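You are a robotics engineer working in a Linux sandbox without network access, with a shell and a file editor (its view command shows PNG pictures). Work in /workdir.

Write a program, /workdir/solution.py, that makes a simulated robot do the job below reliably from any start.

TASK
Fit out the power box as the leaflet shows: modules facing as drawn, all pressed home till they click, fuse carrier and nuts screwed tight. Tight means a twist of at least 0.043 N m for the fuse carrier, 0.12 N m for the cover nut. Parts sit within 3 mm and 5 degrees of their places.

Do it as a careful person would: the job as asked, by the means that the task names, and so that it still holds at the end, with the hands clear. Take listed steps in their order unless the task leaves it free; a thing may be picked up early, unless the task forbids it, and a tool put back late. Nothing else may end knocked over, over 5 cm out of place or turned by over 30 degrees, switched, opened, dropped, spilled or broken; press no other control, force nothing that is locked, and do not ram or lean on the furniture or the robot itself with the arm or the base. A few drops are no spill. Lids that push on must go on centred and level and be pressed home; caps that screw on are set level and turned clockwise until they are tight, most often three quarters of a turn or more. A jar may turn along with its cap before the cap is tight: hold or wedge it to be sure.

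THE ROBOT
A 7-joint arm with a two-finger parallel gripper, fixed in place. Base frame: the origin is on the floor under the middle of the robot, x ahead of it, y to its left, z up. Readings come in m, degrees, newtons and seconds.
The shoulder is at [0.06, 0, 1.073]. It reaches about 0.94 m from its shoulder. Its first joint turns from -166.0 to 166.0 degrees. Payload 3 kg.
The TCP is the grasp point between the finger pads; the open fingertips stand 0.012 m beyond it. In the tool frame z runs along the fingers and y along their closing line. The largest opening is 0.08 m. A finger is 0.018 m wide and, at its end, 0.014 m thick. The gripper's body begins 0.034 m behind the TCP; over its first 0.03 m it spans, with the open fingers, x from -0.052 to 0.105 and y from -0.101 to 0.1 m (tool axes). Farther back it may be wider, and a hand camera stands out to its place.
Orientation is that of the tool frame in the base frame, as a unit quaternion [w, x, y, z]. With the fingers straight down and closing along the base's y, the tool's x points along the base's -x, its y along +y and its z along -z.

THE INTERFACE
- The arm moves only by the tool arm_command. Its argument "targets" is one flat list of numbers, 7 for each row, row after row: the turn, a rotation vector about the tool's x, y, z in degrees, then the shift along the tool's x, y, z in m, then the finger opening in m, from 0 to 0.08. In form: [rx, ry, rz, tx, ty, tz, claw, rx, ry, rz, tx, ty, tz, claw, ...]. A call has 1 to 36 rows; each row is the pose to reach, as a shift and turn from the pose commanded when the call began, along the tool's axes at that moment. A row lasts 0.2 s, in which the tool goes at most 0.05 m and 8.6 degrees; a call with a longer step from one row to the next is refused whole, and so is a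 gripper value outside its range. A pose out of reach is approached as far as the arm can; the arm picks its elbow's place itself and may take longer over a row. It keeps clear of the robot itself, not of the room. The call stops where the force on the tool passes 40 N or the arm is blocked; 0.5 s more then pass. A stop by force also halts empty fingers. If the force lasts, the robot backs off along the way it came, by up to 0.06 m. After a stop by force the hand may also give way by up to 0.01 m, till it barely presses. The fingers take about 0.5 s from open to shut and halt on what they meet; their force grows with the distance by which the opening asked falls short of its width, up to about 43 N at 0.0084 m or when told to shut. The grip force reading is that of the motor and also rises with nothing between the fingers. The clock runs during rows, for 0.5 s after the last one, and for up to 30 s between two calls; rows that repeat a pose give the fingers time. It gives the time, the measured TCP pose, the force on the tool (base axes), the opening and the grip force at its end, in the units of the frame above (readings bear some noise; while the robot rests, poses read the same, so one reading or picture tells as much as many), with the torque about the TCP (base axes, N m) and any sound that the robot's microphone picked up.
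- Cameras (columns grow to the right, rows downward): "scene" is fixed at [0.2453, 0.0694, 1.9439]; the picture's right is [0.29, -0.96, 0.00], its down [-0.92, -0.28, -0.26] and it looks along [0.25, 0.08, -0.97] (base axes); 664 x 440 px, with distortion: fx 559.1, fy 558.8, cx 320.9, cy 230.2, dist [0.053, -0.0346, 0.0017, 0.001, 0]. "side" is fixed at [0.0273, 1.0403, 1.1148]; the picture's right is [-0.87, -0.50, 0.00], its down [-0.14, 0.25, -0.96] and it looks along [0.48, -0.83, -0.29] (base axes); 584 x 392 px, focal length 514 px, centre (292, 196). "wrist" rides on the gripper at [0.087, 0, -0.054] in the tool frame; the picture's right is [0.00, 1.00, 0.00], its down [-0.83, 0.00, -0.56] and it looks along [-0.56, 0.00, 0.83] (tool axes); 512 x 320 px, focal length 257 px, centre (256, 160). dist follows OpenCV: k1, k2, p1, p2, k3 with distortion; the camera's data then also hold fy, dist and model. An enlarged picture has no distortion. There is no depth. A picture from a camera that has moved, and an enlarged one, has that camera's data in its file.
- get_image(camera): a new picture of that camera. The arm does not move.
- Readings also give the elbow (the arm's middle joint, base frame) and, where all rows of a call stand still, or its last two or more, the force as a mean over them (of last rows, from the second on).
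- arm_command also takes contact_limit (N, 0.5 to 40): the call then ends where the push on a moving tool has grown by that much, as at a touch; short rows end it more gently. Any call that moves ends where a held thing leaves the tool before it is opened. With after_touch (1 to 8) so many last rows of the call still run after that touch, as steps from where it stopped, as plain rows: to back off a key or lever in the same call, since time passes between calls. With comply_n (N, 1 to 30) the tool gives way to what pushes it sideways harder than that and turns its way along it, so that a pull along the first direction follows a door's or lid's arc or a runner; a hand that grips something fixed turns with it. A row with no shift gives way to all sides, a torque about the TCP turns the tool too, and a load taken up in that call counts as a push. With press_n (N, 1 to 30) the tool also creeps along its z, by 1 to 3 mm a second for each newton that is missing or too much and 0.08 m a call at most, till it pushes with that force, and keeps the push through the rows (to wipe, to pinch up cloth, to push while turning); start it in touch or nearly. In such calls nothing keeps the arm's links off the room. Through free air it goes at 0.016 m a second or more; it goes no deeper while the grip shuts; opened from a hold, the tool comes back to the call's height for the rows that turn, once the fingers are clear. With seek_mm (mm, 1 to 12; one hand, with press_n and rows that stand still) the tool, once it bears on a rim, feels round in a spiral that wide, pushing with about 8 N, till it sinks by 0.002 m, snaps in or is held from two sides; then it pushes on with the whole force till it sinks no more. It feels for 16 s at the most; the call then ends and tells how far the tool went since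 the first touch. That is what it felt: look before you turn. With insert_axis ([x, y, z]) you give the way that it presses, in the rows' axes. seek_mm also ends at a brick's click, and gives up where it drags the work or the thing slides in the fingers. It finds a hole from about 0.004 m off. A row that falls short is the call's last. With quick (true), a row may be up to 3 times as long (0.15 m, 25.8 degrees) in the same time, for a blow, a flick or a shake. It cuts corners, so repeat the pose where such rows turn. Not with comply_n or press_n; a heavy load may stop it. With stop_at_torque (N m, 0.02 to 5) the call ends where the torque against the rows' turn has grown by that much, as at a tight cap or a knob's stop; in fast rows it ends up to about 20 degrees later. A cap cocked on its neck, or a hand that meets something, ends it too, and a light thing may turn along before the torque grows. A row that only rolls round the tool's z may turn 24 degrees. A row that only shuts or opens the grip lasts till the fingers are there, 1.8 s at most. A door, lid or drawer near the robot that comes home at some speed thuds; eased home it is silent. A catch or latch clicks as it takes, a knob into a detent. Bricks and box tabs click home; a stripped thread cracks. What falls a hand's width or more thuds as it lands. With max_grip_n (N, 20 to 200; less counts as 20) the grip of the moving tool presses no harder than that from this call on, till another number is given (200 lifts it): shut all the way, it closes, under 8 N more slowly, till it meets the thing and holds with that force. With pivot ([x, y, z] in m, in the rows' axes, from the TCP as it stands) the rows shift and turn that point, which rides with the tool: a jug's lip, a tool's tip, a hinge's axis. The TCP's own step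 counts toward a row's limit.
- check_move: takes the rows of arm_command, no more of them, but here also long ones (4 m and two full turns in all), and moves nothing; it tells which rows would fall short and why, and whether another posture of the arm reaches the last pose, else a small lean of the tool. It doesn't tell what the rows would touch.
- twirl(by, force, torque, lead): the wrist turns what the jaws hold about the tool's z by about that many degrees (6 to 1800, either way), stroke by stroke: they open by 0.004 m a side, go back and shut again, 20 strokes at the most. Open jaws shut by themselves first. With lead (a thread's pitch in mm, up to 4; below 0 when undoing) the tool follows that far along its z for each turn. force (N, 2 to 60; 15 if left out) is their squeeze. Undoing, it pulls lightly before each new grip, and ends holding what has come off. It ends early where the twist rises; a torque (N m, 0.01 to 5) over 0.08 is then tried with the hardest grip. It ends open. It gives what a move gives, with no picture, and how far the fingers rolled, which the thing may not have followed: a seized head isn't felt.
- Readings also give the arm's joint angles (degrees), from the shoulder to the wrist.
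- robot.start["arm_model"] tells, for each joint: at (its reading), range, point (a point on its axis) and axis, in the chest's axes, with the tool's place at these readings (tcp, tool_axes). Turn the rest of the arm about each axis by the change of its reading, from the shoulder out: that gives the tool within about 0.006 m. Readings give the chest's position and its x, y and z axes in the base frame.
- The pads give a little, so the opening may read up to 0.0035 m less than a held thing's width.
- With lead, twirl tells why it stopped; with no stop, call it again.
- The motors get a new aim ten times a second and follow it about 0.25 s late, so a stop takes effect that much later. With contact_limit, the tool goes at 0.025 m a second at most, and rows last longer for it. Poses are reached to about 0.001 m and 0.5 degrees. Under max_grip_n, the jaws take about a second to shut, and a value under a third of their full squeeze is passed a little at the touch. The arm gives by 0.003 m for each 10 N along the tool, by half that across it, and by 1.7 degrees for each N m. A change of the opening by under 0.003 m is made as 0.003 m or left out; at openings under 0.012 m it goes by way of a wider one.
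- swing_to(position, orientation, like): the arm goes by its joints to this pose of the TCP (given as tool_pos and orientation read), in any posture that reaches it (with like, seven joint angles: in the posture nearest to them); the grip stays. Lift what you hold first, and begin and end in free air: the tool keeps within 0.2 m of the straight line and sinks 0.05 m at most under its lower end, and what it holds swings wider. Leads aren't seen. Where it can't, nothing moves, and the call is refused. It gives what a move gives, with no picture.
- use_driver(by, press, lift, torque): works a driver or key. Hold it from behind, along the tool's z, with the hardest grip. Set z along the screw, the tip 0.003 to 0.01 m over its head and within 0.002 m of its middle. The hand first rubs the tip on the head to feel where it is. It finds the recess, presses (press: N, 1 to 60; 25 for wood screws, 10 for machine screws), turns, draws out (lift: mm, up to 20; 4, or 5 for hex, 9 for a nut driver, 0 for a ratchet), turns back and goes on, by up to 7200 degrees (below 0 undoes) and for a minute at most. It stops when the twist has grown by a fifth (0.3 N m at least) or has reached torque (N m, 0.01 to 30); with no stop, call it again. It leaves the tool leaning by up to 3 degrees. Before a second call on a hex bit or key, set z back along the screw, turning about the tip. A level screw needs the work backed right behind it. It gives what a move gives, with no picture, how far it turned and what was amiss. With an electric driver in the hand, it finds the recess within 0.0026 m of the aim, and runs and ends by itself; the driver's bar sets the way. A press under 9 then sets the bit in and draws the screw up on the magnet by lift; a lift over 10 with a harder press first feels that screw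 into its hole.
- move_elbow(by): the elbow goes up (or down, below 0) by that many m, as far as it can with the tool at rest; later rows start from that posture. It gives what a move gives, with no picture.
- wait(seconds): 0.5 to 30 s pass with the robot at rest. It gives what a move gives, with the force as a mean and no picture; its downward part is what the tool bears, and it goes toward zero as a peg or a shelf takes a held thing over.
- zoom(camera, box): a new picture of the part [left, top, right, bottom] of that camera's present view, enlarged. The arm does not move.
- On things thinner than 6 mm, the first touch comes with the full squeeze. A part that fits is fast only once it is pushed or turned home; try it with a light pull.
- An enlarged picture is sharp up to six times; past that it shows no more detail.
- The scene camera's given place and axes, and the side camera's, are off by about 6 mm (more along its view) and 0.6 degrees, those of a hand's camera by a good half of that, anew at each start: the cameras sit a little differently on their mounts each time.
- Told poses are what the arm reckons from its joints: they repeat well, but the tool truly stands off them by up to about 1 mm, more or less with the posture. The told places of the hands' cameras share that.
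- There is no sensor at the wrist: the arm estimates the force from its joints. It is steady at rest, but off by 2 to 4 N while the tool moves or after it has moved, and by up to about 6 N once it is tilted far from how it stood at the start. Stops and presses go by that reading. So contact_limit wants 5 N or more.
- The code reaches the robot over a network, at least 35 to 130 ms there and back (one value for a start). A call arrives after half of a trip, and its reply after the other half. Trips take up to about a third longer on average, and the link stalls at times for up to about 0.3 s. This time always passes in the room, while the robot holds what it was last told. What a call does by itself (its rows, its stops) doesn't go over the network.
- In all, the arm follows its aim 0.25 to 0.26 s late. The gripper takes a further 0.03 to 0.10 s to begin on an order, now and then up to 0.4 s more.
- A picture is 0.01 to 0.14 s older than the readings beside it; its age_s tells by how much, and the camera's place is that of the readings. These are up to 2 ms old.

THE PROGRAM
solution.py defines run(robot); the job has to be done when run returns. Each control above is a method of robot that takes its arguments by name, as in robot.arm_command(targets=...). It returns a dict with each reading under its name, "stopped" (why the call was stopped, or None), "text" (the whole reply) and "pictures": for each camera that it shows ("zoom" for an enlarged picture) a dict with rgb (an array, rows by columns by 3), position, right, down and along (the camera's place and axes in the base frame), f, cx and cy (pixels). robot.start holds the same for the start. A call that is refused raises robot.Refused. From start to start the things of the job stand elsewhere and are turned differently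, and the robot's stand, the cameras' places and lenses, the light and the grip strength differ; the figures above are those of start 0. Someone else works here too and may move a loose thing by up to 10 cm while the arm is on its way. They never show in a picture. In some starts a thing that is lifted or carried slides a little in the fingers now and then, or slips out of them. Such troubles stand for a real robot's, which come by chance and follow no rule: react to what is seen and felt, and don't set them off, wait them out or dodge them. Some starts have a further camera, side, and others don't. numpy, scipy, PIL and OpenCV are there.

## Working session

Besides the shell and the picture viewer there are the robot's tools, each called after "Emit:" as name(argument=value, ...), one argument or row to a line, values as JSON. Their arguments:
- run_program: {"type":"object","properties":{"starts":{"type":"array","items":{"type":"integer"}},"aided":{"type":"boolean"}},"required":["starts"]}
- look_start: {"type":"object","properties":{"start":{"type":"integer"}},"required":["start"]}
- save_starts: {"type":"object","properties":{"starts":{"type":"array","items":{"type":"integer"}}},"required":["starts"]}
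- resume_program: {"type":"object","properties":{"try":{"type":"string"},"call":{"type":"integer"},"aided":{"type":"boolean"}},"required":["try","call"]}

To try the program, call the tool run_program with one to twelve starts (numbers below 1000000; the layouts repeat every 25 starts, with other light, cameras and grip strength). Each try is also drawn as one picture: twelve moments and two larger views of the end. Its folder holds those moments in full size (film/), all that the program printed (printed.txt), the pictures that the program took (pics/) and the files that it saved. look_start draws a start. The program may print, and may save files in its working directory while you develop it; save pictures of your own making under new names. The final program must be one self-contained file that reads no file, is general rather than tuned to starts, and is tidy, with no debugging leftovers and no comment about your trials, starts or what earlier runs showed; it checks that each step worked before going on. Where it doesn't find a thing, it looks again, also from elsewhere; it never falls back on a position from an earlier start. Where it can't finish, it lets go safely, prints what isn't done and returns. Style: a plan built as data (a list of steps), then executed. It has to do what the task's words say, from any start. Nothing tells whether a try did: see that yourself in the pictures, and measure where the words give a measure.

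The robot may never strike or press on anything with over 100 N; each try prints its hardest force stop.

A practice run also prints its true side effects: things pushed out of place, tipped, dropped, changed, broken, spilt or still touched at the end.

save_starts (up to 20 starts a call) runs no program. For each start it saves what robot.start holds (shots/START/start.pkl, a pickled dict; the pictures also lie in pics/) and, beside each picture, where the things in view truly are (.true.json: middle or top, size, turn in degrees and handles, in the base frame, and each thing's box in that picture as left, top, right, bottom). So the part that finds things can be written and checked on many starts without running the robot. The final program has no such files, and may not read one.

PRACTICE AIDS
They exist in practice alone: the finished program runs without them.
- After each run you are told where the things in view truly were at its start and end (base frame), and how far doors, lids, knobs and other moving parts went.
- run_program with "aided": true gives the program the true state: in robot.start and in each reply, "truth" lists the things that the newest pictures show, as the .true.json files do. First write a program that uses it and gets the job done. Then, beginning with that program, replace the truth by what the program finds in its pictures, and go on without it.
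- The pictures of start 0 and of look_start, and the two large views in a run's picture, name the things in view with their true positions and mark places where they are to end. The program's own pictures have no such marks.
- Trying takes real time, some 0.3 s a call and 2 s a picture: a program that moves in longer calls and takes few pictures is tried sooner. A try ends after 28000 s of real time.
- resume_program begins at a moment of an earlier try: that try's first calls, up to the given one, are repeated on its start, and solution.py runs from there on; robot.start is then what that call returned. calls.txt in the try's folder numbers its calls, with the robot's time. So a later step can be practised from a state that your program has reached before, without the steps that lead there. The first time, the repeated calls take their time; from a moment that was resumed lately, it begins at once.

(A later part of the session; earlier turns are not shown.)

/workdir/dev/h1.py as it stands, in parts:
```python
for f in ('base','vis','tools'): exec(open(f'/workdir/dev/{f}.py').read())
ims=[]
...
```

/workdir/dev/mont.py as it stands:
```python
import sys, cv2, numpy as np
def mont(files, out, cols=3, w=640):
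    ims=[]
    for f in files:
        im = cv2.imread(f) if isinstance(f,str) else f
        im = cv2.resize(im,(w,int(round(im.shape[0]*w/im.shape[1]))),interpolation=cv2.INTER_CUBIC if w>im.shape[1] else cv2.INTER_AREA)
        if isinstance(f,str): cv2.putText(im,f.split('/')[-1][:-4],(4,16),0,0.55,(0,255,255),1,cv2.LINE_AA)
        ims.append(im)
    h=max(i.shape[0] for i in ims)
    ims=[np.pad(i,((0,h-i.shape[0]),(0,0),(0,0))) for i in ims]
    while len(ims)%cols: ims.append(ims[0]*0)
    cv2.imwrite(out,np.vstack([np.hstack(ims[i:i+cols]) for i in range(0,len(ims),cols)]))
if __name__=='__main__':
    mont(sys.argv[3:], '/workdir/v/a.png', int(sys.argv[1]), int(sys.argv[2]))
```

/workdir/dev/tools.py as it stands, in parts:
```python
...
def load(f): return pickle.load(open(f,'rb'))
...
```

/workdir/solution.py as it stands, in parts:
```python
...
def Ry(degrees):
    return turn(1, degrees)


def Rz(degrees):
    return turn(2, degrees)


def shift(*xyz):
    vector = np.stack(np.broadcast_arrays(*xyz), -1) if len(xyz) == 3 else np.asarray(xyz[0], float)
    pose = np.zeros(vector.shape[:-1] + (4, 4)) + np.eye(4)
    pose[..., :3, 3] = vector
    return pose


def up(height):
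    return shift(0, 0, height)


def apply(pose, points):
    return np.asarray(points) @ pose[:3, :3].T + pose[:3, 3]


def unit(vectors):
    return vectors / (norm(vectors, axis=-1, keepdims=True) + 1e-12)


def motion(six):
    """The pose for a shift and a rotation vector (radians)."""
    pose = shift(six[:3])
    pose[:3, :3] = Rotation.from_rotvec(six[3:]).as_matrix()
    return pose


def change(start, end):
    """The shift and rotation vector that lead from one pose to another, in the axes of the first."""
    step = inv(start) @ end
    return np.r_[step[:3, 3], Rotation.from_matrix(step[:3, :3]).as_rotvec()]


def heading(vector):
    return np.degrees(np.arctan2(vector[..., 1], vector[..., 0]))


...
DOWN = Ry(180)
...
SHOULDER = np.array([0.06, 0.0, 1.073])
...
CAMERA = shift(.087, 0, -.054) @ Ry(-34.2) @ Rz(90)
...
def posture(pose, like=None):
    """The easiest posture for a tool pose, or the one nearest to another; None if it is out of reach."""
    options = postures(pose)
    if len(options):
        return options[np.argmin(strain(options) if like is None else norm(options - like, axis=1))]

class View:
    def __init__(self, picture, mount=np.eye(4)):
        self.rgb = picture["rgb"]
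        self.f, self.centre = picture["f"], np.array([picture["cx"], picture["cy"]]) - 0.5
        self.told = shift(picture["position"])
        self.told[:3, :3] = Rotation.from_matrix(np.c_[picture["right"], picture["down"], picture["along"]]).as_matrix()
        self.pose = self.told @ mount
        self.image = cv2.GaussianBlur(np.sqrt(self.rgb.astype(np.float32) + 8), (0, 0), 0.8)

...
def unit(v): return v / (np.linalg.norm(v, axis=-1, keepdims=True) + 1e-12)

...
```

View /workdir/v/a.png

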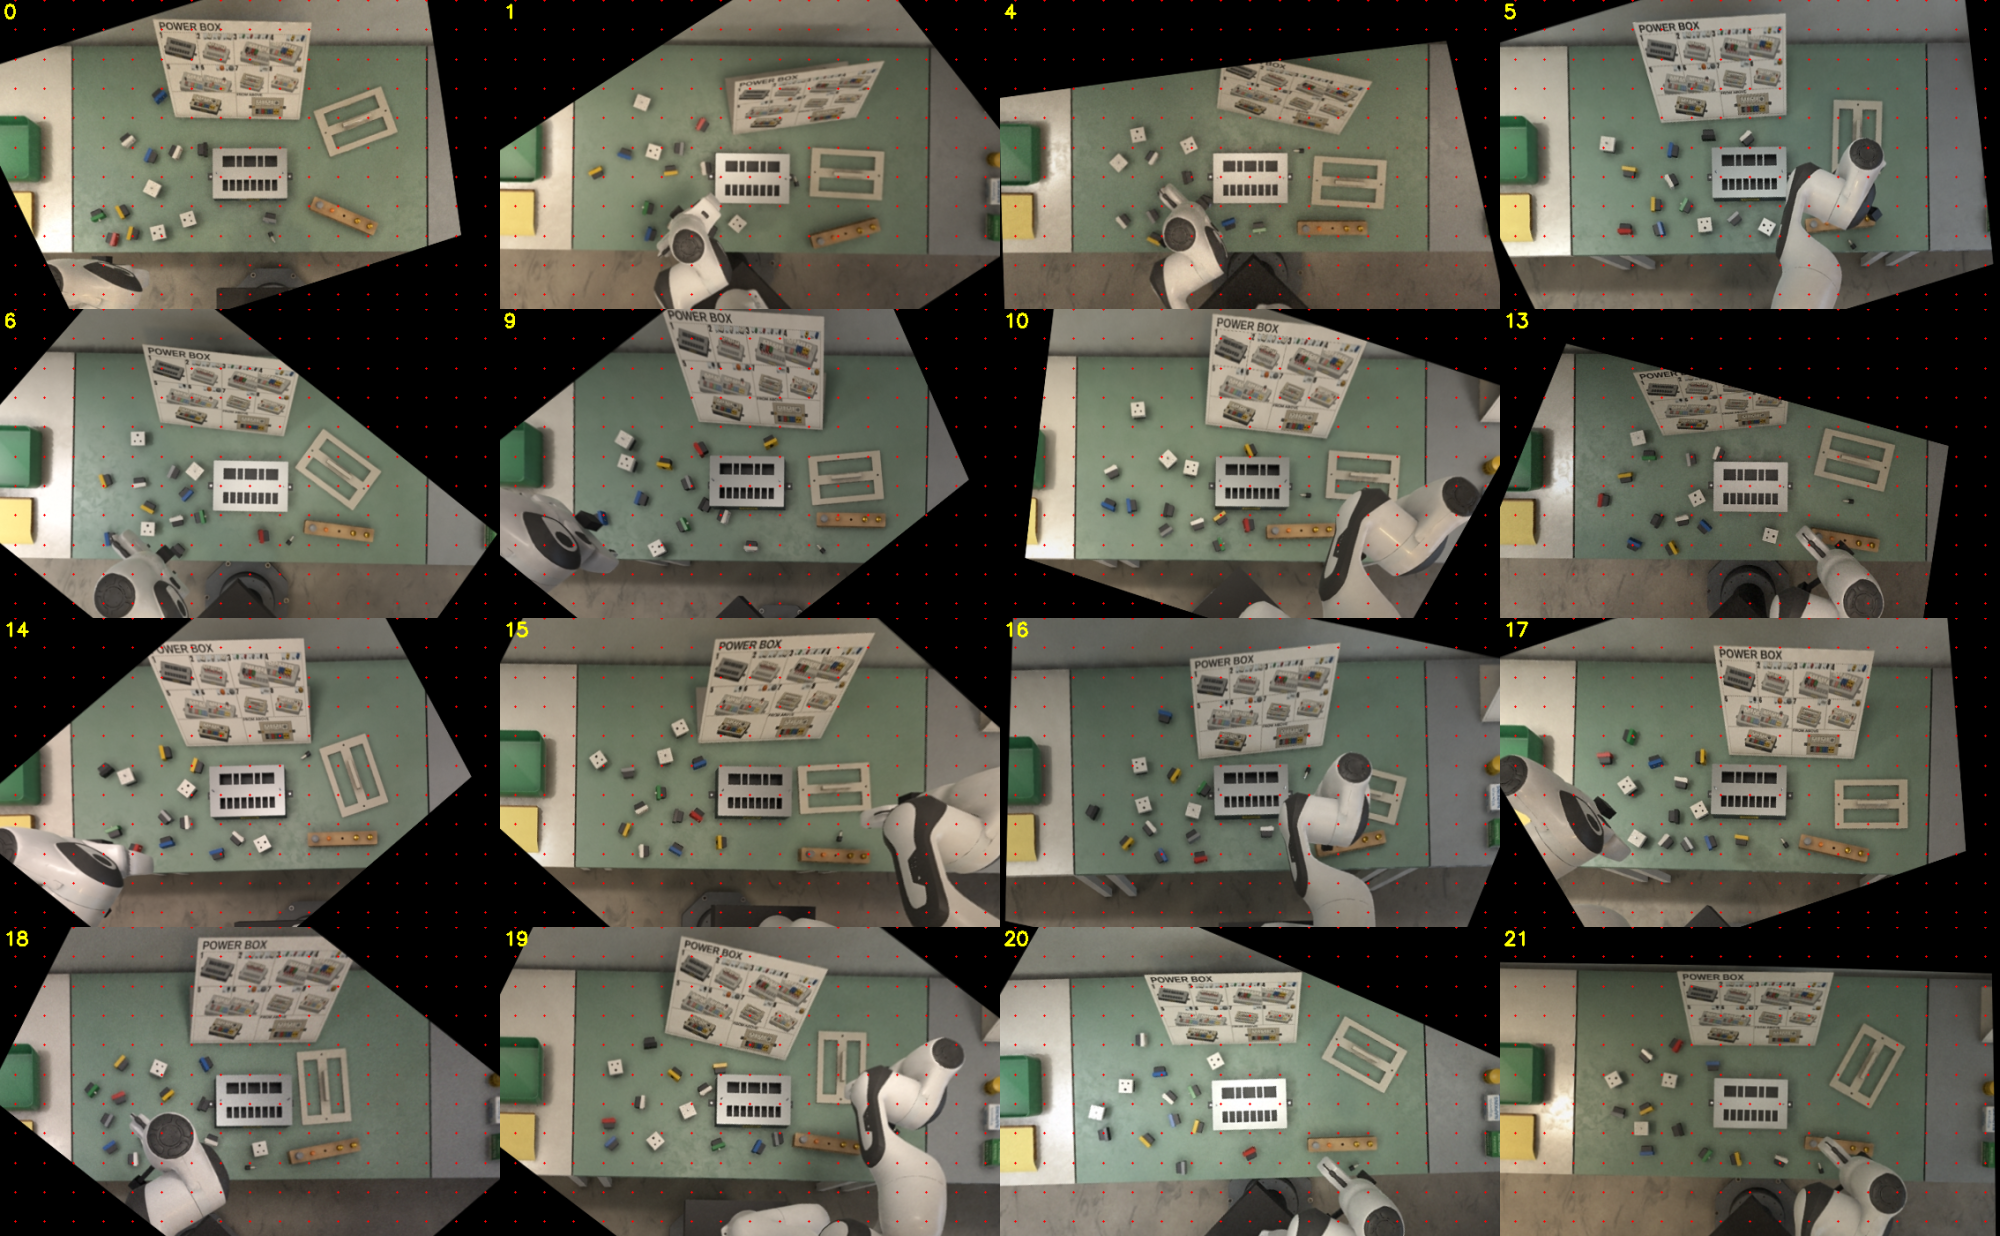

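```bash
cd /workdir; cat > parts/c_shapes.py <<'EOF'

# ---------------------------------------------------------------- shapes

def rect(width, length, z, x=0, y=0):
    return np.array([[x + a * width / 2, y + b * length / 2, z] for a, b in ((-1, -1), (1, -1), (1, 1), (-1, 1))])


def disc(diameter, z, x=0, y=0, corners=24):
    angle = np.arange(corners) * 2 * np.pi / corners
    return np.c_[x + diameter / 2 * np.cos(angle), y + diameter / 2 * np.sin(angle), np.full(corners, z)]


class Solid:
    """A convex piece lofted through rings (bottom first); a single ring is a flat marking."""

    def __init__(self, paint, *rings, rounding=0.0):
        rings = np.array(rings, float) / 1000
        ahead = np.roll(rings, -1, 1)
        self.paint, self.rounding, self.flat = paint, rounding / 1000, len(rings) == 1
        self.points = rings.reshape(-1, 3)
        ends = rings[[0, -1]]
        bottom, top = unit(np.cross(ends[:, 1] - ends[:, 0], ends[:, 2] - ends[:, 1]))
        sides = unit(np.cross(ahead[:-1] - rings[:-1], rings[1:] - rings[:-1]))
        row = np.ones((1,) + rings.shape[1:])
        bands = np.concatenate([row * (bottom if self.flat else -bottom), sides, row * top])
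        around = np.stack([rings, ahead, bands[:-1], bands[1:]], 2)
        upward = np.stack([rings[:-1], rings[1:], sides, np.roll(sides, 1, 1)], 2)
        self.edges = np.concatenate([around, upward]).reshape(-1, 4, 3)     # two ends and two face normals each
        self.normals = np.vstack([top, -bottom, sides.reshape(-1, 3)])
        self.offsets = (self.normals @ self.points.T).max(1) + self.rounding

    def hides(self, eye, points):
        """Whether the piece lies between the eye and each point."""
        room = self.offsets - 0.0004 - self.normals @ eye
        rate = (points - eye) @ self.normals.T
        share = room / np.where(abs(rate) < 1e-12, 1e-12, rate)
        return np.where(rate < 0, share, 0).max(1) < np.where(rate >= 0, share, 1).min(1).clip(max=1)


def slab(paint, width, length, low, high, rounding=0.0):
    size = width - 2 * rounding, length - 2 * rounding
    return Solid(paint, rect(*size, low + rounding), rect(*size, high - rounding), rounding=rounding)


def turned(paint, *profile, x=0):
    """A round piece from (diameter, height) pairs."""
    return Solid(paint, *[disc(diameter, z, x) for diameter, z in profile])


def module(width, paint, *details):
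    body = Solid("body", rect(width - 8.7, 32.3, -20), rect(width - 5.1, 35.9, -16), rect(width - 5.1, 35.9, 0))
    return [body, slab(paint, width, 45, 0, 12, rounding=1), *details]


def rocker(paint, mark):
    def sloping(ring):
        return ring + np.outer(ring[:, 1], [0, 0, 0.083])
    return [Solid(paint, rect(16.6, 35.1, 11), sloping(rect(16.6, 35.1, 13.45)), rounding=0.6),
            Solid(mark, sloping(rect(8, 3.2, 14.2, y=-13.5)))]


FACE = 12.3
SHAPES = {
    "socket": module(45, "white", *[Solid("black", disc(d, FACE, x, y)) for d, x, y in ((8.6, 0, 11), (6.3, 9.5, -9), (6.3, -9.5, -9))]),
    "dimmer": module(45, "white", *[Solid("black", disc(1.9, FACE, *Rz(a)[:2, 0] * 18, 8)) for a in range(-30, 211, 40)],
                     turned("metal", (6, 12), (6, 19.6), (4.4, 21))),
    "switch": module(22, "white", *rocker("white", "red")),
    "main switch": module(22, "red", *rocker("red", "white")),
    "fuse": module(22, "black", Solid("black", disc(9, 12))),
    "blank": module(22, "grey"),
    "lamp": module(22, "green", turned("white", (6, 12), (6, 16.6), (4.4, 18))),
    "charger": module(22, "blue", *[Solid(paint, rect(w, h, FACE, y=y)) for paint, w, h in (("black", 13, 6), ("white", 10.3, 2.3)) for y in (8.5, -8.5)]),
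    "data": module(22, "yellow", Solid("black", rect(12.9, 9.8, FACE, y=2.3)), Solid("black", rect(6, 4.4, FACE, y=-5))),
    "carrier": [turned("black", (14.8, 0), (16, 0.6), (16, 15.4), (14.8, 16)), turned("white", (4.2, -22), (6, -20.5), (6, 0))],
    "lens": [turned("orange", (13.6, 0), (13.6, 9), (11, 11.7), (5, 13))],
    "knob": [turned("grey", (24, 0), (24, 8.4)), turned("grey", (22.6, 8.4), (22.6, 15), (20, 16))],
    "nut": [turned("brass", (18, 0), (18, 10)), turned("brass", (16.5, 10), (16, 12), (12, 14.5), (6, 15.5))],
    "cover": [slab("cream", 244, 164, 0, 8), *[Solid("gap", rect(185.2, 46.8, 8, y=y)) for y in (39, -39)],
              *[Solid("black", disc(5.5, 8, x)) for x in (108, -108)], slab("cream", 98, 12, 8, 26)],
    "rack": [slab("wood", 230, 44, -28, 0, rounding=1), Solid("black", disc(7.5, 0))],
}

BACK_ROW = [shift(x, .039, 0) for x in (-.069, -.0345, 0, .0345, .069)]
FRONT_ROW = [shift((i - 3.5) * .023, -.039, 0) for i in range(8)]
SLOTS = [Solid("black", rect(width, 36.2, 0, *place[:2, 3] * 1000))
         for place, width in zip(BACK_ROW + FRONT_ROW, [40.2, 17.2] * 2 + [40.2] + [17.2] * 8)]
BOX = [Solid("metal", rect(243.3, 163.2, 0)), *SLOTS]

EOF
cat > parts/d_vision.py <<'EOF'

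# ---------------------------------------------------------------- seeing

class View:
    """A picture with its camera; mount corrects the camera's told pose."""

    def __init__(self, picture, mount=np.eye(4)):
        self.rgb = picture["rgb"].astype(np.float32)
        self.focal, self.centre = picture["f"], np.array([picture["cx"], picture["cy"]]) - 0.5
        self.told = shift(picture["position"])
        self.told[:3, :3] = Rotation.from_matrix(np.c_[picture["right"], picture["down"], picture["along"]]).as_matrix()
        self.pose = self.told @ mount
        self.eye = self.pose[:3, 3]
        self.image = cv2.GaussianBlur(np.sqrt(self.rgb + 8), (0, 0), 0.8)

    def project(self, points):
        local = (points - self.eye) @ self.pose[:3, :3]
        return local[..., :2] / np.maximum(local[..., 2:], 1e-3) * self.focal + self.centre

    def ground(self, pixels, z):
        """Where the rays through some pixels meet a level plane."""
        slope = (np.asarray(pixels, float) - self.centre) / self.focal
        rays = np.concatenate([slope, np.ones_like(slope[..., :1])], -1) @ self.pose[:3, :3].T
        return self.eye + rays * (z - self.eye[2]) / np.minimum(rays[..., 2:], -1e-3)

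    def inside(self, pixels, border=1):
        return ((pixels > border) & (pixels < np.array(self.rgb.shape[1::-1]) - 1 - border)).all(-1)


def sample(image, pixels):
    return cv2.remap(image, np.asarray(pixels, np.float32), None, cv2.INTER_LINEAR, borderMode=cv2.BORDER_REPLICATE)


def outline(solids, pose, view, screens=()):
    """Points on a shape's visible edges, their pixels and the edges' normals in the picture.

    screens are (solid, pose) pairs that may stand in the way.
    """
    eye = apply(inv(pose), view.eye)
    points, along, owner = [], [], []
    for index, solid in enumerate(solids):
        a, b, left, right = solid.edges.transpose(1, 0, 2)
        ray = unit(eye - a)
        facing_left, facing_right = (left * ray).sum(1), (right * ray).sum(1)
        rim = (facing_left > 0) != (facing_right > 0)
        sharp = solid.flat | ((left * right).sum(1) < 0.6) & (solid.rounding == 0)
        drawn = rim | sharp & (np.minimum(facing_left, facing_right) > 0.1)
        bulge = unit(left * abs(facing_right)[:, None] + right * abs(facing_left)[:, None]) * solid.rounding
        length = norm(view.project(apply(pose, a)) - view.project(apply(pose, b)), axis=1)
        count = np.where(drawn, np.clip(np.round(length / 5), 1, 80), 0).astype(int)
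        i = np.repeat(np.arange(len(a)), count)
        share = (np.arange(len(i)) - np.repeat(np.cumsum(count) - count, count) + 0.5) / count[i]
        points.append(a[i] + share[:, None] * (b - a)[i] + bulge[i])
        along.append(unit(b - a)[i])
        owner.append(np.full(len(i), index))
    points, along, owner = np.vstack(points), np.vstack(along), np.concatenate(owner)
    pixels = view.project(apply(pose, points))
    seen = view.inside(pixels, 3)
    for index, solid in enumerate(solids):
        if not solid.flat:
            seen &= ~solid.hides(eye, points) | (owner == index)
    for solid, where in screens:
        seen &= ~solid.hides(apply(inv(where), view.eye), apply(inv(where) @ pose, points))
    tangent = unit(view.project(apply(pose, points + 1e-4 * along)) - pixels)
    return points[seen], pixels[seen], (tangent[:, ::-1] * [1, -1])[seen]


def find_edges(view, pixels, normals, reach):
    """The nearest clear colour step along each normal: its offset in pixels and how clear it is (0 to 1)."""
    steps = np.arange(-int(reach) - 2, int(reach) + 3)
    line = pixels[:, None] + normals[:, None] * steps[:, None]
    aside = (normals[:, ::-1] * [1.5, -1.5])[:, None]
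    profile = sum(sample(view.image, line + k * aside) for k in (-1, 0, 1)) / 3
    slope = norm(profile[:, 2:] - profile[:, :-2], axis=2)
    before, peak, after = slope[:, :-2], slope[:, 1:-1], slope[:, 2:]
    clear = peak ** 2 / (peak ** 2 + 0.6 ** 2) * ((peak >= before) & (peak > after))
    best = (clear * np.sqrt(peak) * np.exp(-0.7 * (steps[2:-2] / reach) ** 2)).argmax(1)
    before, peak, after, clear = (v[np.arange(len(best)), best] for v in (before, peak, after, clear))
    return steps[2:-2][best] + np.clip(0.5 * (after - before) / np.maximum(2 * peak - before - after, 1e-6), -0.5, 0.5), clear


def refine(solids, pose, view, spread, reaches=(8, 5, 3, 2), screens=()):
    """Fits a shape's pose to the edges in a view; also tells what share of its edges is there.

    spread says how far it may be off along and about the base's axes (m, radians).
    """
    origin, weights, total = shift(pose[:3, 3]), np.asarray(spread, float) ** -2, np.zeros(6)
    local = inv(origin) @ pose
    for reach in reaches:
        points, pixels, normals = outline(solids, pose, view, screens)
        if len(points) < 12:
            return pose, 0.0
        offset, clear = find_edges(view, pixels, normals, reach)
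        moved = [view.project(apply(origin @ motion(total + d) @ local, points)) for d in np.eye(6) * 1e-5]
        slopes = ((moved - pixels) * normals).sum(2) / 1e-5
        step = np.zeros(6)
        for share in (1, 0.6, 0.35, 0.25):
            trust = slopes * clear / (1 + ((offset - step @ slopes) / max(share * reach, 0.6)) ** 2) ** 2 / 4
            step = np.linalg.solve(trust @ slopes.T + np.diag(weights), trust @ offset - total * weights)
        total += step
        pose = origin @ motion(total) @ local
    return pose, float(np.mean(clear * (abs(offset - step @ slopes) < 1.5)))


def find_box(view, guess, span, yaws):
    """Searches the level plane round a guess for the pattern of the box's slots; gives the pose and the likeness."""
    cell = 0.003 if span > 0.1 else 0.001
    half = np.round(np.array([.118, .078]) / cell).astype(int)
    pattern = np.ones(2 * half[::-1] + 1, np.float32)
    for slot in SLOTS:
        cv2.fillConvexPoly(pattern, np.int32((slot.points[:, :2] / cell + half) * 16), 0, shift=4)
    nx, ny = half + int(span / cell)
    y, x = np.mgrid[-ny:ny + 1, -nx:nx + 1] * cell
    grey, found = view.image.mean(2), []
    for frame in guess @ Rz(yaws):
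        flat = sample(grey, view.project(apply(frame, np.dstack([x, y, 0 * x]))))
        _, likeness, _, corner = cv2.minMaxLoc(cv2.matchTemplate(flat, pattern, cv2.TM_CCOEFF_NORMED))
        found.append((frame @ shift(*(corner + half - [nx, ny]) * cell, 0), likeness))
    return max(found, key=lambda hit: hit[1])


def calibrate(sightings, box):
    """The camera's mount and the box's pose that agree best with (told camera pose, box as seen from it) pairs."""
    def misfit(x):
        rows = [change(box @ motion(x[6:]), told @ motion(x[:6]) @ seen) * [1, 1, 1, .25, .25, .25] for told, seen in sightings]
        return np.r_[np.ravel(rows), x[:6] * 0.03, x[9:11] * 0.3] * 1000
    fit = least_squares(misfit, np.zeros(12), loss="soft_l1", f_scale=0.5)
    return motion(fit.x[:6]), box @ motion(fit.x[6:]), abs(fit.fun).max() / 1000

EOF
cat > dev/collect.py <<'EOF'
import pickle, time
def read_pose(r):
    w, x, y, z = r['orientation']
    T = shift(r['tool_pos']); T[:3, :3] = Rotation.from_quat([x, y, z, w]).as_matrix(); return T
def aim(point, yaw, pitch, distance):
    return shift(point) @ Rz(yaw) @ DOWN @ Ry(pitch) @ shift(-apply(CAMERA, unit(np.array([0, -.175, 1])) * distance))
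def run(robot):
    st={'r':robot.start}; log={}; rng=np.random.default_rng(int(robot.start['tool_pos'][0]*1e4))
    def swing(T):
        j=posture(T)
        if j is None: return False
        x,y,z,w=Rotation.from_matrix(T[:3,:3]).as_quat()
        try: st['r']=robot.swing_to(position=T[:3,3].tolist(),orientation=[w,x,y,z],like=j.tolist())
        except robot.Refused as e: log.setdefault('refused',[]).append((st['r']['joint angles'],j)); return False
        return True
    def pic(name,box=None):
        r=robot.get_image(camera='wrist') if box is None else robot.zoom(camera='wrist',box=[float(b) for b in box])
        p=dict(r['pictures']['wrist' if box is None else 'zoom']); p['tool']=read_pose(st['r']); log[name]=p; return p
    def zoom_at(name,c,size,mount):
        cam=read_pose(st['r'])@CAMERA@mount; q=apply(inv(cam),c); u=q[:2]/q[2]*257+[256,160]; h=min(max(size/q[2]*257,27),160)
        if 10<u[0]<502 and 8<u[1]<250:
            u=np.clip(u,[1.6*h,h],[512-1.6*h,320-h]); pic(name,[u[0]-1.6*h,u[1]-h,u[0]+1.6*h,u[1]+h])
    az=heading(np.array(robot.start['tool_pos'])-SHOULDER)
    for d in sorted((-45,0,45),key=lambda a:abs(a-az)):
        F=shift(.06,0,0)@Rz(d)
        swing(F@shift(.38,0,1.2)@DOWN@Ry(5))
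        B,s=find_box(View(pic(f'find{d}')),F@shift(.55,0,.785)@Rz(-90),.4,np.arange(-90,91,3))
        if s>.7: break
    baz=heading(B[:3,3]-SHOULDER); sights=[]; mount=np.eye(4); out=[round(s,2)]
    for k,(yaw,pitch) in enumerate([(0,0),(0,40),(90,25),(-60,25)]):
        if swing(aim(B[:3,3],baz+yaw,pitch,.32)):
            v=View(pic(f'cal{k}',[72,0,440,230]),mount)
            T,s=find_box(v,B,.025,np.arange(-4,4.1,1)); T,q=refine(BOX,T,v,[.01]*3+[.05]*3,(5,4,3,2,2))
            sights.append((v.told,inv(v.pose)@T)); mount,B,err=calibrate(sights,B); out+=[round(q,2)]
    print(out,'err %.2f'%(err*1000),(mount[:3,3]*1000).round(1),(B[:3,3]*1000).round(1),np.degrees(B[2,:2]).round(2))
    log['B']=B; log['mount']=mount; face=heading(B[:,1]); truth=log['truth']=robot.start['truth']
    for k,x in enumerate((.36,0,-.36)):
        c=apply(B,[x,-.16,0])-SHOULDER; r=norm(c[:2]); c=SHOULDER+c*np.clip(r,.27,.53)/r; c[2]=1.32
        lean=np.degrees(np.arctan2(-.275-apply(inv(B),c)[1],.58))+32
        T=shift(c)@Rz(face)@DOWN@Ry(34.2-lean)@shift(-CAMERA[:3,3])
        if swing(T):
            pic(f'wide{k}')
            for i,t in enumerate(truth):
                if abs(apply(inv(B),t['centre'])[0]-x)<.36: zoom_at(f'far{k}_{i}',t['centre'],.17 if 'cover' in t['name'] else .055,mount)
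    for i,t in enumerate(truth):
        c=np.array(t['centre']); l=apply(inv(B),c)
        if any(n in t['name'] for n in('fuse','blank','lamp mod','dimmer mod','main')) or rng.random()<.2:
            if l[1]>0.02 and l[0]>-.4: continue
            T=shift(c+[0,0,.13])@Rz(heading(c-SHOULDER)+rng.uniform(-70,100))@DOWN@Ry(rng.choice([0,0,-25,45]))
            swing(shift(0,0,.15)@read_pose(st['r'])) if st['r']['tool_pos'][2]<1 else 0
            if swing(up(.12)@T) and swing(T): zoom_at(f'near_{i}',c,.05,mount)
    pickle.dump(log,open('log.pkl','wb'))
EOF
cat parts/[a-d]_*.py dev/collect.py > solution.py
python3 - <<'EOF'
exec(open('/workdir/solution.py').read())
for s in (0,2,3,4,5):
    L=pickle.load(open(f'runs/010_start{s}/log.pkl','rb')); B=L['B']; mount=np.eye(4); sights=[]; out=[]; t=time.time()
    print(find_box(View(L['find0']),B@shift(.1,.1,0)@Rz(20),.4,np.arange(-90,91,3))[1],time.time()-t)
    for k in range(4):
        if f'cal{k}' in L:
            v=View(L[f'cal{k}'],mount)
            T,sc=find_box(v,B,.025,np.arange(-4,4.1,1)); T,q=refine(BOX,T,v,[.01]*3+[.05]*3,(5,4,3,2,2))
            sights.append((v.told,inv(v.pose)@T)); mount,B,err=calibrate(sights,B); out+=[round(sc,2),round(q,2)]
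    print(out,'err %.2f'%(err*1000),(mount[:3,3]*1000).round(1),(B[:3,3]*1000).round(1),heading(B[:,0]).round(2),np.degrees(B[2,:2]).round(2),time.time()-t)
EOF
```

```text
0.8381965160369873 0.6199631690979004
[0.92, 0.93, 0.89, 0.96, 0.88, 0.98, 0.87, 0.97] err 0.41 [4.5 4.  5. ] [542.7  99.4 785.1] -89.83 [0.14 0.03] 1.0471160411834717
0.8537469506263733 0.5950062274932861
[0.92, 0.94, 0.92, 0.99, 0.83, 0.98] err 0.31 [-2.7  1.3 -2.6] [641.5 -50.4 785.8] -89.77 [ 0.07 -0.11] 0.8919236660003662
0.8122128844261169 0.595022439956665
[0.91, 0.92, 0.89, 0.98, 0.79, 0.95] err 0.28 [-2.6 -1.5  1.6] [592.7  49.6 784.8] -90.34 [-0.11 -0.  ] 0.860668420791626
0.8120170831680298 0.6064634323120117
[0.87, 0.91, 0.81, 0.93, 0.87, 0.97, 0.77, 0.95] err 0.43 [ 2.1 -0.3  5.9] [348.5 418.8 785.3] -44.92 [ 0.14 -0.11] 1.0487556457519531
0.8433612585067749 0.6277711391448975
[0.88, 0.94, 0.89, 0.99, 0.73, 0.97] err 0.39 [-0.1 -1.4  2.9] [ 525.3 -383.3  784.8] -134.8 [0.07 0.01] 0.9736027717590332
```

Emit:
run_program(
  starts=[1,7,9,10,16,21,22,18],
  aided=true,
)

```text
start 1: the program ran to its end; ended at 46 s after 56 calls; force stops 0; side effects: none; picture: runs/011_start1/film.png
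truly, at the start (base frame, m): cover plate middle [0.13, -0.588, 0.753], turned -137.0 degrees; socket module middle [0.273, -0.208, 0.756], turned 96.0 degrees; switch module middle [0.478, -0.262, 0.75], turned -127.0 degrees; socket module middle [0.639, -0.176, 0.756], turned -61.0 degrees; switch module middle [0.415, -0.054, 0.75], turned -171.0 degrees; dimmer module middle [0.783, -0.262, 0.76], turned 115.0 degrees; fuse module middle [0.313, -0.128, 0.751], turned -160.0 degrees; blank module middle [0.587, -0.244, 0.75], turned 40.0 degrees; main switch module middle [0.588, -0.354, 0.75], turned -166.0 degrees; lamp module middle [0.517, -0.026, 0.751], turned -147.0 degrees; charger module middle [0.446, 0.027, 0.75], turned -152.0 degrees; charger module middle [0.701, -0.101, 0.75], turned -63.0 degrees; data module middle [0.722, 0.013, 0.75], turned 162.0 degrees; data module middle [0.554, -0.171, 0.75], turned -38.0 degrees; dimmer knob middle [0.042, -0.364, 0.776], turned 151.0 degrees; lamp lens middle [0.02, -0.404, 0.774], turned 151.0 degrees
truly, at the end (base frame, m): cover plate middle [0.13, -0.588, 0.753], turned -137.0 degrees; socket module middle [0.273, -0.208, 0.756], turned 96.0 degrees; switch module middle [0.478, -0.262, 0.75], turned -127.0 degrees; socket module middle [0.639, -0.176, 0.756], turned -61.0 degrees; switch module middle [0.415, -0.054, 0.75], turned -171.0 degrees; dimmer module middle [0.783, -0.262, 0.76], turned 115.0 degrees; fuse module middle [0.313, -0.128, 0.751], turned -160.0 degrees; blank module middle [0.587, -0.244, 0.75], turned 40.0 degrees; main switch module middle [0.588, -0.354, 0.75], turned -166.0 degrees; lamp module middle [0.517, -0.026, 0.751], turned -147.0 degrees; charger module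 middle [0.446, 0.027, 0.75], turned -152.0 degrees; charger module middle [0.701, -0.101, 0.75], turned -63.0 degrees; data module middle [0.722, 0.013, 0.75], turned 162.0 degrees; data module middle [0.554, -0.171, 0.75], turned -38.0 degrees; dimmer knob middle [0.042, -0.364, 0.776], turned 151.0 degrees; lamp lens middle [0.02, -0.404, 0.774], turned 151.0 degrees
[0.83, 0.93, 0.95, 0.98, 0.95] err 0.45 [-0.5  4.2  6.7] [ 348.  -348.8  786. ] [0.11 0.07]

start 7: the program ran to its end; ended at 78 s after 74 calls; force stops 0; side effects: none; picture: runs/011_start7/film.png
truly, at the start (base frame, m): cover plate middle [0.156, -0.63, 0.753], turned 34.0 degrees; socket module middle [0.406, -0.086, 0.756], turned 55.0 degrees; switch module middle [0.544, -0.435, 0.75], turned 49.0 degrees; socket module middle [0.526, -0.114, 0.756], turned -38.0 degrees; switch module middle [0.351, -0.152, 0.75], turned 67.0 degrees; dimmer module middle [0.748, -0.009, 0.76], turned 138.0 degrees; fuse module middle [0.673, -0.112, 0.751], turned 47.0 degrees; blank module middle [0.253, -0.352, 0.75], turned -167.0 degrees; main switch module middle [0.617, -0.036, 0.75], turned -130.0 degrees; lamp module middle [0.563, 0.01, 0.751], turned -91.0 degrees; charger module middle [0.574, -0.167, 0.75], turned -41.0 degrees; charger module middle [0.465, -0.003, 0.75], turned 119.0 degrees; data module middle [0.651, 0.033, 0.75], turned 5.0 degrees; data module middle [0.632, -0.208, 0.75], turned 125.0 degrees; dimmer knob middle [0.105, -0.443, 0.776], turned 119.0 degrees; lamp lens middle [0.066, -0.465, 0.774], turned 119.0 degrees
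truly, at the end (base frame, m): cover plate middle [0.156, -0.63, 0.753], turned 34.0 degrees; socket module middle [0.406, -0.086, 0.756], turned 55.0 degrees; switch module middle [0.544, -0.435, 0.75], turned 49.0 degrees; socket module middle [0.526, -0.114, 0.756], turned -38.0 degrees; switch module middle [0.351, -0.152, 0.75], turned 67.0 degrees; dimmer module middle [0.748, -0.009, 0.76], turned 138.0 degrees; fuse module middle [0.673, -0.112, 0.751], turned 47.0 degrees; blank module middle [0.253, -0.352, 0.75], turned -167.0 degrees; main switch module middle [0.617, -0.036, 0.75], turned -130.0 degrees; lamp module middle [0.563, 0.01, 0.751], turned -91.0 degrees; charger module middle [0.574, -0.167, 0.75], turned -41.0 degrees; charger module middle [0.465, -0.003, 0.75], turned 119.0 degrees; data module middle [0.651, 0.033, 0.75], turned 5.0 degrees; data module middle [0.632, -0.208, 0.75], turned 125.0 degrees; dimmer knob middle [0.105, -0.443, 0.776], turned 119.0 degrees; lamp lens middle [0.066, -0.465, 0.774], turned 119.0 degrees
[0.84, 0.93, 0.97, 0.98, 0.97] err 0.58 [ 1.6 -2.9  2.8] [ 384.2 -384.8  785.2] [0.12 0.06]

start 9: the program ran to its end; ended at 41 s after 57 calls; force stops 0; side effects: none; picture: runs/011_start9/film.png
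truly, at the start (base frame, m): cover plate middle [0.706, 0.244, 0.753], turned -39.0 degrees; socket module middle [0.211, 0.785, 0.756], turned -64.0 degrees; switch module middle [0.317, 0.439, 0.75], turned 115.0 degrees; socket module middle [0.085, 0.512, 0.756], turned -107.0 degrees; switch module middle [0.314, 0.301, 0.75], turned 41.0 degrees; dimmer module middle [0.26, 0.844, 0.76], turned -164.0 degrees; fuse module middle [0.3, 0.507, 0.751], turned -74.0 degrees; blank module middle [0.307, 0.603, 0.75], turned 157.0 degrees; main switch module middle [0.422, 0.654, 0.75], turned -14.0 degrees; lamp module middle [0.2, 0.513, 0.751], turned 161.0 degrees; charger module middle [0.16, 0.674, 0.75], turned -64.0 degrees; charger module middle [0.012, 0.726, 0.75], turned 148.0 degrees; data module middle [0.301, 0.704, 0.75], turned 36.0 degrees; data module middle [0.606, 0.51, 0.75], turned 72.0 degrees; dimmer knob middle [0.553, 0.193, 0.776], turned -135.0 degrees; lamp lens middle [0.584, 0.161, 0.774], turned -135.0 degrees
truly, at the end (base frame, m): cover plate middle [0.706, 0.244, 0.753], turned -39.0 degrees; socket module middle [0.211, 0.785, 0.756], turned -64.0 degrees; switch module middle [0.317, 0.439, 0.75], turned 115.0 degrees; socket module middle [0.085, 0.512, 0.756], turned -107.0 degrees; switch module middle [0.314, 0.301, 0.75], turned 41.0 degrees; dimmer module middle [0.26, 0.844, 0.76], turned -164.0 degrees; fuse module middle [0.3, 0.507, 0.751], turned -74.0 degrees; blank module middle [0.307, 0.603, 0.75], turned 157.0 degrees; main switch module middle [0.422, 0.654, 0.75], turned -14.0 degrees; lamp module middle [0.2, 0.513, 0.751], turned 161.0 degrees; charger module middle [0.16, 0.674, 0.75], turned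 -64.0 degrees; charger module middle [0.012, 0.726, 0.75], turned 148.0 degrees; data module middle [0.301, 0.704, 0.75], turned 36.0 degrees; data module middle [0.606, 0.51, 0.75], turned 72.0 degrees; dimmer knob middle [0.553, 0.193, 0.776], turned -135.0 degrees; lamp lens middle [0.584, 0.161, 0.774], turned -135.0 degrees
[0.8, 0.9, 0.98, 0.96] err 0.22 [ 1.1  3.8 -7.2] [454.5 455.7 785. ] [-0.02  0.01]

start 10: the program ran to its end; ended at 60 s after 66 calls; force stops 0; side effects: none; picture: runs/011_start10/film.png
truly, at the start (base frame, m): cover plate middle [0.679, 0.137, 0.753], turned -49.0 degrees; socket module middle [0.275, 0.564, 0.756], turned 35.0 degrees; switch module middle [0.077, 0.747, 0.75], turned -109.0 degrees; socket module middle [0.286, 0.829, 0.756], turned -39.0 degrees; switch module middle [0.161, 0.415, 0.75], turned -116.0 degrees; dimmer module middle [0.241, 0.639, 0.76], turned 89.0 degrees; fuse module middle [0.124, 0.518, 0.751], turned -57.0 degrees; blank module middle [0.069, 0.479, 0.75], turned 79.0 degrees; main switch module middle [0.283, 0.292, 0.75], turned -36.0 degrees; lamp module middle [0.164, 0.314, 0.751], turned 156.0 degrees; charger module middle [0.045, 0.619, 0.75], turned -37.0 degrees; charger module middle [-0.006, 0.675, 0.75], turned 21.0 degrees; data module middle [0.467, 0.468, 0.75], turned -20.0 degrees; data module middle [0.231, 0.374, 0.75], turned -99.0 degrees; dimmer knob middle [0.326, 0.216, 0.776], turned -133.0 degrees; lamp lens middle [0.359, 0.185, 0.774], turned -133.0 degrees
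truly, at the end (base frame, m): cover plate middle [0.679, 0.137, 0.753], turned -49.0 degrees; socket module middle [0.275, 0.564, 0.756], turned 35.0 degrees; switch module middle [0.077, 0.747, 0.75], turned -109.0 degrees; socket module middle [0.286, 0.829, 0.756], turned -39.0 degrees; switch module middle [0.161, 0.415, 0.75], turned -116.0 degrees; dimmer module middle [0.241, 0.639, 0.76], turned 89.0 degrees; fuse module middle [0.124, 0.518, 0.751], turned -57.0 degrees; blank module middle [0.069, 0.479, 0.75], turned 79.0 degrees; main switch module middle [0.283, 0.292, 0.75], turned -36.0 degrees; lamp module middle [0.164, 0.314, 0.751], turned 156.0 degrees; charger module middle [0.045, 0.619, 0.75], turned -37.0 degrees; charger module middle [-0.006, 0.675, 0.75], turned 21.0 degrees; data module middle [0.467, 0.468, 0.75], turned -20.0 degrees; data module middle [0.231, 0.374, 0.75], turned -99.0 degrees; dimmer knob middle [0.326, 0.216, 0.776], turned -133.0 degrees; lamp lens middle [0.359, 0.185, 0.774], turned -133.0 degrees
[0.85, 0.93, 0.97, 0.99, 0.96] err 0.87 [ 0.5 -0.5  6.5] [384.  383.6 785.6] [ 0.08 -0.04]

start 16: the program ran to its end; ended at 56 s after 69 calls; force stops 0; side effects: none; picture: runs/011_start16/film.png
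truly, at the start (base frame, m): cover plate middle [0.589, -0.289, 0.753], turned 74.0 degrees; socket module middle [0.69, 0.468, 0.756], turned -172.0 degrees; switch module middle [0.464, 0.048, 0.75], turned 179.0 degrees; socket module middle [0.557, 0.458, 0.756], turned 105.0 degrees; switch module middle [0.483, 0.441, 0.75], turned 128.0 degrees; dimmer module middle [0.534, 0.292, 0.76], turned 73.0 degrees; fuse module middle [0.546, 0.634, 0.751], turned 62.0 degrees; blank module middle [0.455, 0.298, 0.75], turned 31.0 degrees; main switch module middle [0.383, 0.274, 0.75], turned 8.0 degrees; lamp module middle [0.612, 0.258, 0.751], turned 54.0 degrees; charger module middle [0.859, 0.383, 0.75], turned 163.0 degrees; charger module middle [0.389, 0.406, 0.75], turned 116.0 degrees; data module middle [0.439, 0.522, 0.75], turned 47.0 degrees; data module middle [0.664, 0.357, 0.75], turned 55.0 degrees; dimmer knob middle [0.4, -0.141, 0.776], turned -170.0 degrees; lamp lens middle [0.408, -0.185, 0.774], turned -170.0 degrees
truly, at the end (base frame, m): cover plate middle [0.589, -0.289, 0.753], turned 74.0 degrees; socket module middle [0.69, 0.468, 0.756], turned -172.0 degrees; switch module middle [0.464, 0.048, 0.75], turned 179.0 degrees; socket module middle [0.557, 0.458, 0.756], turned 105.0 degrees; switch module middle [0.483, 0.441, 0.75], turned 128.0 degrees; dimmer module middle [0.534, 0.292, 0.76], turned 73.0 degrees; fuse module middle [0.546, 0.634, 0.751], turned 62.0 degrees; blank module middle [0.455, 0.298, 0.75], turned 31.0 degrees; main switch module middle [0.383, 0.274, 0.75], turned 8.0 degrees; lamp module middle [0.612, 0.258, 0.751], turned 54.0 degrees; charger module middle [0.859, 0.383, 0.75], turned 163.0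 degrees; charger module middle [0.389, 0.406, 0.75], turned 116.0 degrees; data module middle [0.439, 0.522, 0.75], turned 47.0 degrees; data module middle [0.664, 0.357, 0.75], turned 55.0 degrees; dimmer knob middle [0.4, -0.141, 0.776], turned -170.0 degrees; lamp lens middle [0.408, -0.185, 0.774], turned -170.0 degrees
[0.82, 0.93, 0.98, 0.96] err 0.24 [ 0.4 -1.1 -1.4] [592.2 100.2 784.1] [ 0.03 -0.05]

start 21: the program ran to its end; ended at 46 s after 61 calls; force stops 0; side effects: none; picture: runs/011_start21/film.png
truly, at the start (base frame, m): cover plate middle [0.761, 0.273, 0.753], turned 17.0 degrees; socket module middle [0.241, 0.699, 0.756], turned -55.0 degrees; switch module middle [0.239, 0.816, 0.75], turned -177.0 degrees; socket module middle [0.108, 0.83, 0.756], turned -105.0 degrees; switch module middle [0.323, 0.245, 0.75], turned -159.0 degrees; dimmer module middle [0.062, 0.648, 0.76], turned 46.0 degrees; fuse module middle [0.142, 0.561, 0.751], turned 154.0 degrees; blank module middle [0.04, 0.744, 0.75], turned 31.0 degrees; main switch module middle [0.338, 0.775, 0.75], turned 102.0 degrees; lamp module middle [0.154, 0.436, 0.751], turned 100.0 degrees; charger module middle [0.02, 0.583, 0.75], turned 49.0 degrees; charger module middle [0.38, 0.635, 0.75], turned -133.0 degrees; data module middle [0.216, 0.354, 0.75], turned 150.0 degrees; data module middle [0.116, 0.689, 0.75], turned 73.0 degrees; dimmer knob middle [0.442, 0.214, 0.776], turned -140.0 degrees; lamp lens middle [0.47, 0.18, 0.774], turned -140.0 degrees
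truly, at the end (base frame, m): cover plate middle [0.761, 0.273, 0.753], turned 17.0 degrees; socket module middle [0.241, 0.699, 0.756], turned -55.0 degrees; switch module middle [0.239, 0.816, 0.75], turned -177.0 degrees; socket module middle [0.108, 0.83, 0.756], turned -105.0 degrees; switch module middle [0.323, 0.245, 0.75], turned -159.0 degrees; dimmer module middle [0.062, 0.648, 0.76], turned 46.0 degrees; fuse module middle [0.142, 0.561, 0.751], turned 154.0 degrees; blank module middle [0.04, 0.744, 0.75], turned 31.0 degrees; main switch module middle [0.338, 0.775, 0.75], turned 102.0 degrees; lamp module middle [0.154, 0.436, 0.751], turned 100.0 degrees; charger module middle [0.02, 0.583, 0.75], turned 49.0 degrees; charger module middle [0.38, 0.635, 0.75], turned -133.0 degrees; data module middle [0.216, 0.354, 0.75], turned 150.0 degrees; data module middle [0.116, 0.689, 0.75], turned 73.0 degrees; dimmer knob middle [0.442, 0.214, 0.776], turned -140.0 degrees; lamp lens middle [0.47, 0.18, 0.774], turned -140.0 degrees
[0.84, 0.93, 0.98, 0.96] err 0.57 [-0.5  0.2 -2.8] [383.9 454.4 784.4] [0.17 0.02]

start 22: the program ran to its end; ended at 45 s after 53 calls; force stops 0; side effects: none; picture: runs/011_start22/film.png
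truly, at the start (base frame, m): cover plate middle [0.09, -0.69, 0.753], turned 64.0 degrees; socket module middle [0.599, -0.085, 0.756], turned -60.0 degrees; switch module middle [0.659, -0.023, 0.75], turned -173.0 degrees; socket module middle [0.471, -0.259, 0.756], turned -175.0 degrees; switch module middle [0.389, -0.073, 0.75], turned 4.0 degrees; dimmer module middle [0.668, -0.213, 0.76], turned -91.0 degrees; fuse module middle [0.368, -0.196, 0.751], turned -52.0 degrees; blank module middle [0.157, -0.291, 0.75], turned -179.0 degrees; main switch module middle [0.614, 0.025, 0.75], turned -63.0 degrees; lamp module middle [0.2, -0.178, 0.751], turned -151.0 degrees; charger module middle [0.511, -0.011, 0.75], turned -27.0 degrees; charger module middle [0.445, 0.03, 0.75], turned 74.0 degrees; data module middle [0.546, -0.204, 0.75], turned 14.0 degrees; data module middle [0.526, -0.317, 0.75], turned 179.0 degrees; dimmer knob middle [0.017, -0.438, 0.776], turned 125.0 degrees; lamp lens middle [-0.02, -0.464, 0.774], turned 125.0 degrees
truly, at the end (base frame, m): cover plate middle [0.09, -0.69, 0.753], turned 64.0 degrees; socket module middle [0.599, -0.085, 0.756], turned -60.0 degrees; switch module middle [0.659, -0.023, 0.75], turned -173.0 degrees; socket module middle [0.471, -0.259, 0.756], turned -175.0 degrees; switch module middle [0.389, -0.073, 0.75], turned 4.0 degrees; dimmer module middle [0.668, -0.213, 0.76], turned -91.0 degrees; fuse module middle [0.368, -0.196, 0.751], turned -52.0 degrees; blank module middle [0.157, -0.291, 0.75], turned -179.0 degrees; main switch module middle [0.614, 0.025, 0.75], turned -63.0 degrees; lamp module middle [0.2, -0.178, 0.751], turned -151.0 degrees; charger module middle [0.511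, -0.011, 0.75], turned -27.0 degrees; charger module middle [0.445, 0.03, 0.75], turned 74.0 degrees; data module middle [0.546, -0.204, 0.75], turned 14.0 degrees; data module middle [0.526, -0.317, 0.75], turned 179.0 degrees; dimmer knob middle [0.017, -0.438, 0.776], turned 125.0 degrees; lamp lens middle [-0.02, -0.464, 0.774], turned 125.0 degrees
[0.81, 0.9, 0.97, 0.98, 0.95] err 0.67 [-3.4 -1.  -0.3] [ 313.6 -383.9  785.7] [-0.03 -0.02]

start 18: the program ran to its end; ended at 49 s after 59 calls; force stops 0; side effects: none; picture: runs/011_start18/film.png
truly, at the start (base frame, m): cover plate middle [0.735, 0.249, 0.753], turned -131.0 degrees; socket module middle [0.387, 0.68, 0.756], turned 111.0 degrees; switch module middle [0.116, 0.533, 0.75], turned 135.0 degrees; socket module middle [0.431, 0.259, 0.756], turned -34.0 degrees; switch module middle [0.343, 0.391, 0.75], turned 23.0 degrees; dimmer module middle [0.197, 0.546, 0.76], turned 155.0 degrees; fuse module middle [0.409, 0.491, 0.752], turned 110.0 degrees; blank module middle [0.149, 0.688, 0.75], turned 105.0 degrees; main switch module middle [0.229, 0.71, 0.75], turned -114.0 degrees; lamp module middle [0.185, 0.794, 0.751], turned 94.0 degrees; charger module middle [0.091, 0.614, 0.75], turned -101.0 degrees; charger module middle [0.515, 0.582, 0.75], turned -17.0 degrees; data module middle [0.348, 0.607, 0.75], turned 85.0 degrees; data module middle [0.316, 0.783, 0.75], turned -87.0 degrees; dimmer knob middle [0.502, 0.153, 0.776], turned -124.0 degrees; lamp lens middle [0.539, 0.127, 0.774], turned -124.0 degrees
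truly, at the end (base frame, m): cover plate middle [0.735, 0.249, 0.753], turned -131.0 degrees; socket module middle [0.387, 0.68, 0.756], turned 111.0 degrees; switch module middle [0.116, 0.533, 0.75], turned 135.0 degrees; socket module middle [0.431, 0.259, 0.756], turned -34.0 degrees; switch module middle [0.343, 0.391, 0.75], turned 23.0 degrees; dimmer module middle [0.197, 0.546, 0.76], turned 155.0 degrees; fuse module middle [0.409, 0.491, 0.752], turned 110.0 degrees; blank module middle [0.149, 0.688, 0.75], turned 105.0 degrees; main switch module middle [0.229, 0.71, 0.75], turned -114.0 degrees; lamp module middle [0.185, 0.794, 0.751], turned 94.0 degrees; charger module middle [0.091, 0.614, 0.75], turned -101.0 degrees; charger module middle [0.515, 0.582, 0.75], turned -17.0 degrees; data module middle [0.348, 0.607, 0.75], turned 85.0 degrees; data module middle [0.316, 0.783, 0.75], turned -87.0 degrees; dimmer knob middle [0.502, 0.153, 0.776], turned -124.0 degrees; lamp lens middle [0.539, 0.127, 0.774], turned -124.0 degrees
[0.83, 0.93, 0.98, 0.98] err 0.40 [-1.9  1.1 -2.8] [525.9 384.2 786.6] [0.08 0.08]
```

```bash
cd /workdir; cat > dev/lib.py <<'EOF'
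import glob, json, pickle, sys, time, os
for f in sorted(glob.glob('/workdir/parts/*.py')): exec(compile(open(f).read(), f, 'exec'))
sys.path.insert(0,'/workdir/dev')
from mont import mont
np.set_printoptions(suppress=True, linewidth=200, precision=3)
def load(f): return pickle.load(open(f,'rb'))
def draw(view, items, scale=1, screens=(), text=''):
    im = cv2.resize(np.uint8(view.rgb[:,:,::-1]), None, fx=scale, fy=scale, interpolation=cv2.INTER_CUBIC)
    for solids, pose in items:
        px = outline(solids, pose, view, screens)[1]
        for p in (px+0.5)*scale-0.5: cv2.circle(im, tuple(np.round(p*16).astype(int)), 16, (255,0,255), -1, cv2.LINE_AA, 4)
    cv2.putText(im,text,(4,24),0,.9,(0,255,255),2)
    return im
def xyzy(T): return np.r_[np.round(T[:3,3]*1000,1), np.round(Rotation.from_matrix(T[:3,:3]).as_euler('ZYX',degrees=True),1)].tolist()
def short(n): return {'cover plate':'cover','dimmer knob':'knob','lamp lens':'lens'}.get(n,n.replace(' module',''))
EOF
python3 - <<'EOF'
exec(open('/workdir/dev/lib.py').read())
ims=[]
for s in (1,7,9,10,16,21,22,18):
    L=load(f'runs/011_start{s}/log.pkl'); print(s,L.get('refused'),[k for k in L if k.startswith('near')])
    for i in (6,7,9,2,5,8):
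        ks=[k for k in L if k.endswith(f'_{i}')]
        for k in ([ks[0],ks[-1]] if i in(6,7) else ks[-1:]):
            im=L[k]['rgb'][:,96:416,::-1].copy(); cv2.putText(im,f'{s} {k}',(4,24),0,.9,(0,255,255),2); ims.append(im)
mont(ims,'v/a.png',8,220)
EOF
```

```text
1 None ['near_0', 'near_6', 'near_9']
7 None ['near_4', 'near_5', 'near_6', 'near_7', 'near_8', 'near_9', 'near_12', 'near_14']
9 None ['near_6', 'near_7', 'near_9', 'near_14']
10 None ['near_2', 'near_6', 'near_7', 'near_8', 'near_9', 'near_13']
16 None ['near_0', 'near_4', 'near_5', 'near_6', 'near_7', 'near_8', 'near_15']
21 None ['near_5', 'near_6', 'near_7', 'near_9', 'near_15']
22 None ['near_6', 'near_7', 'near_8']
18 None ['near_5', 'near_6', 'near_7', 'near_8', 'near_15']
```

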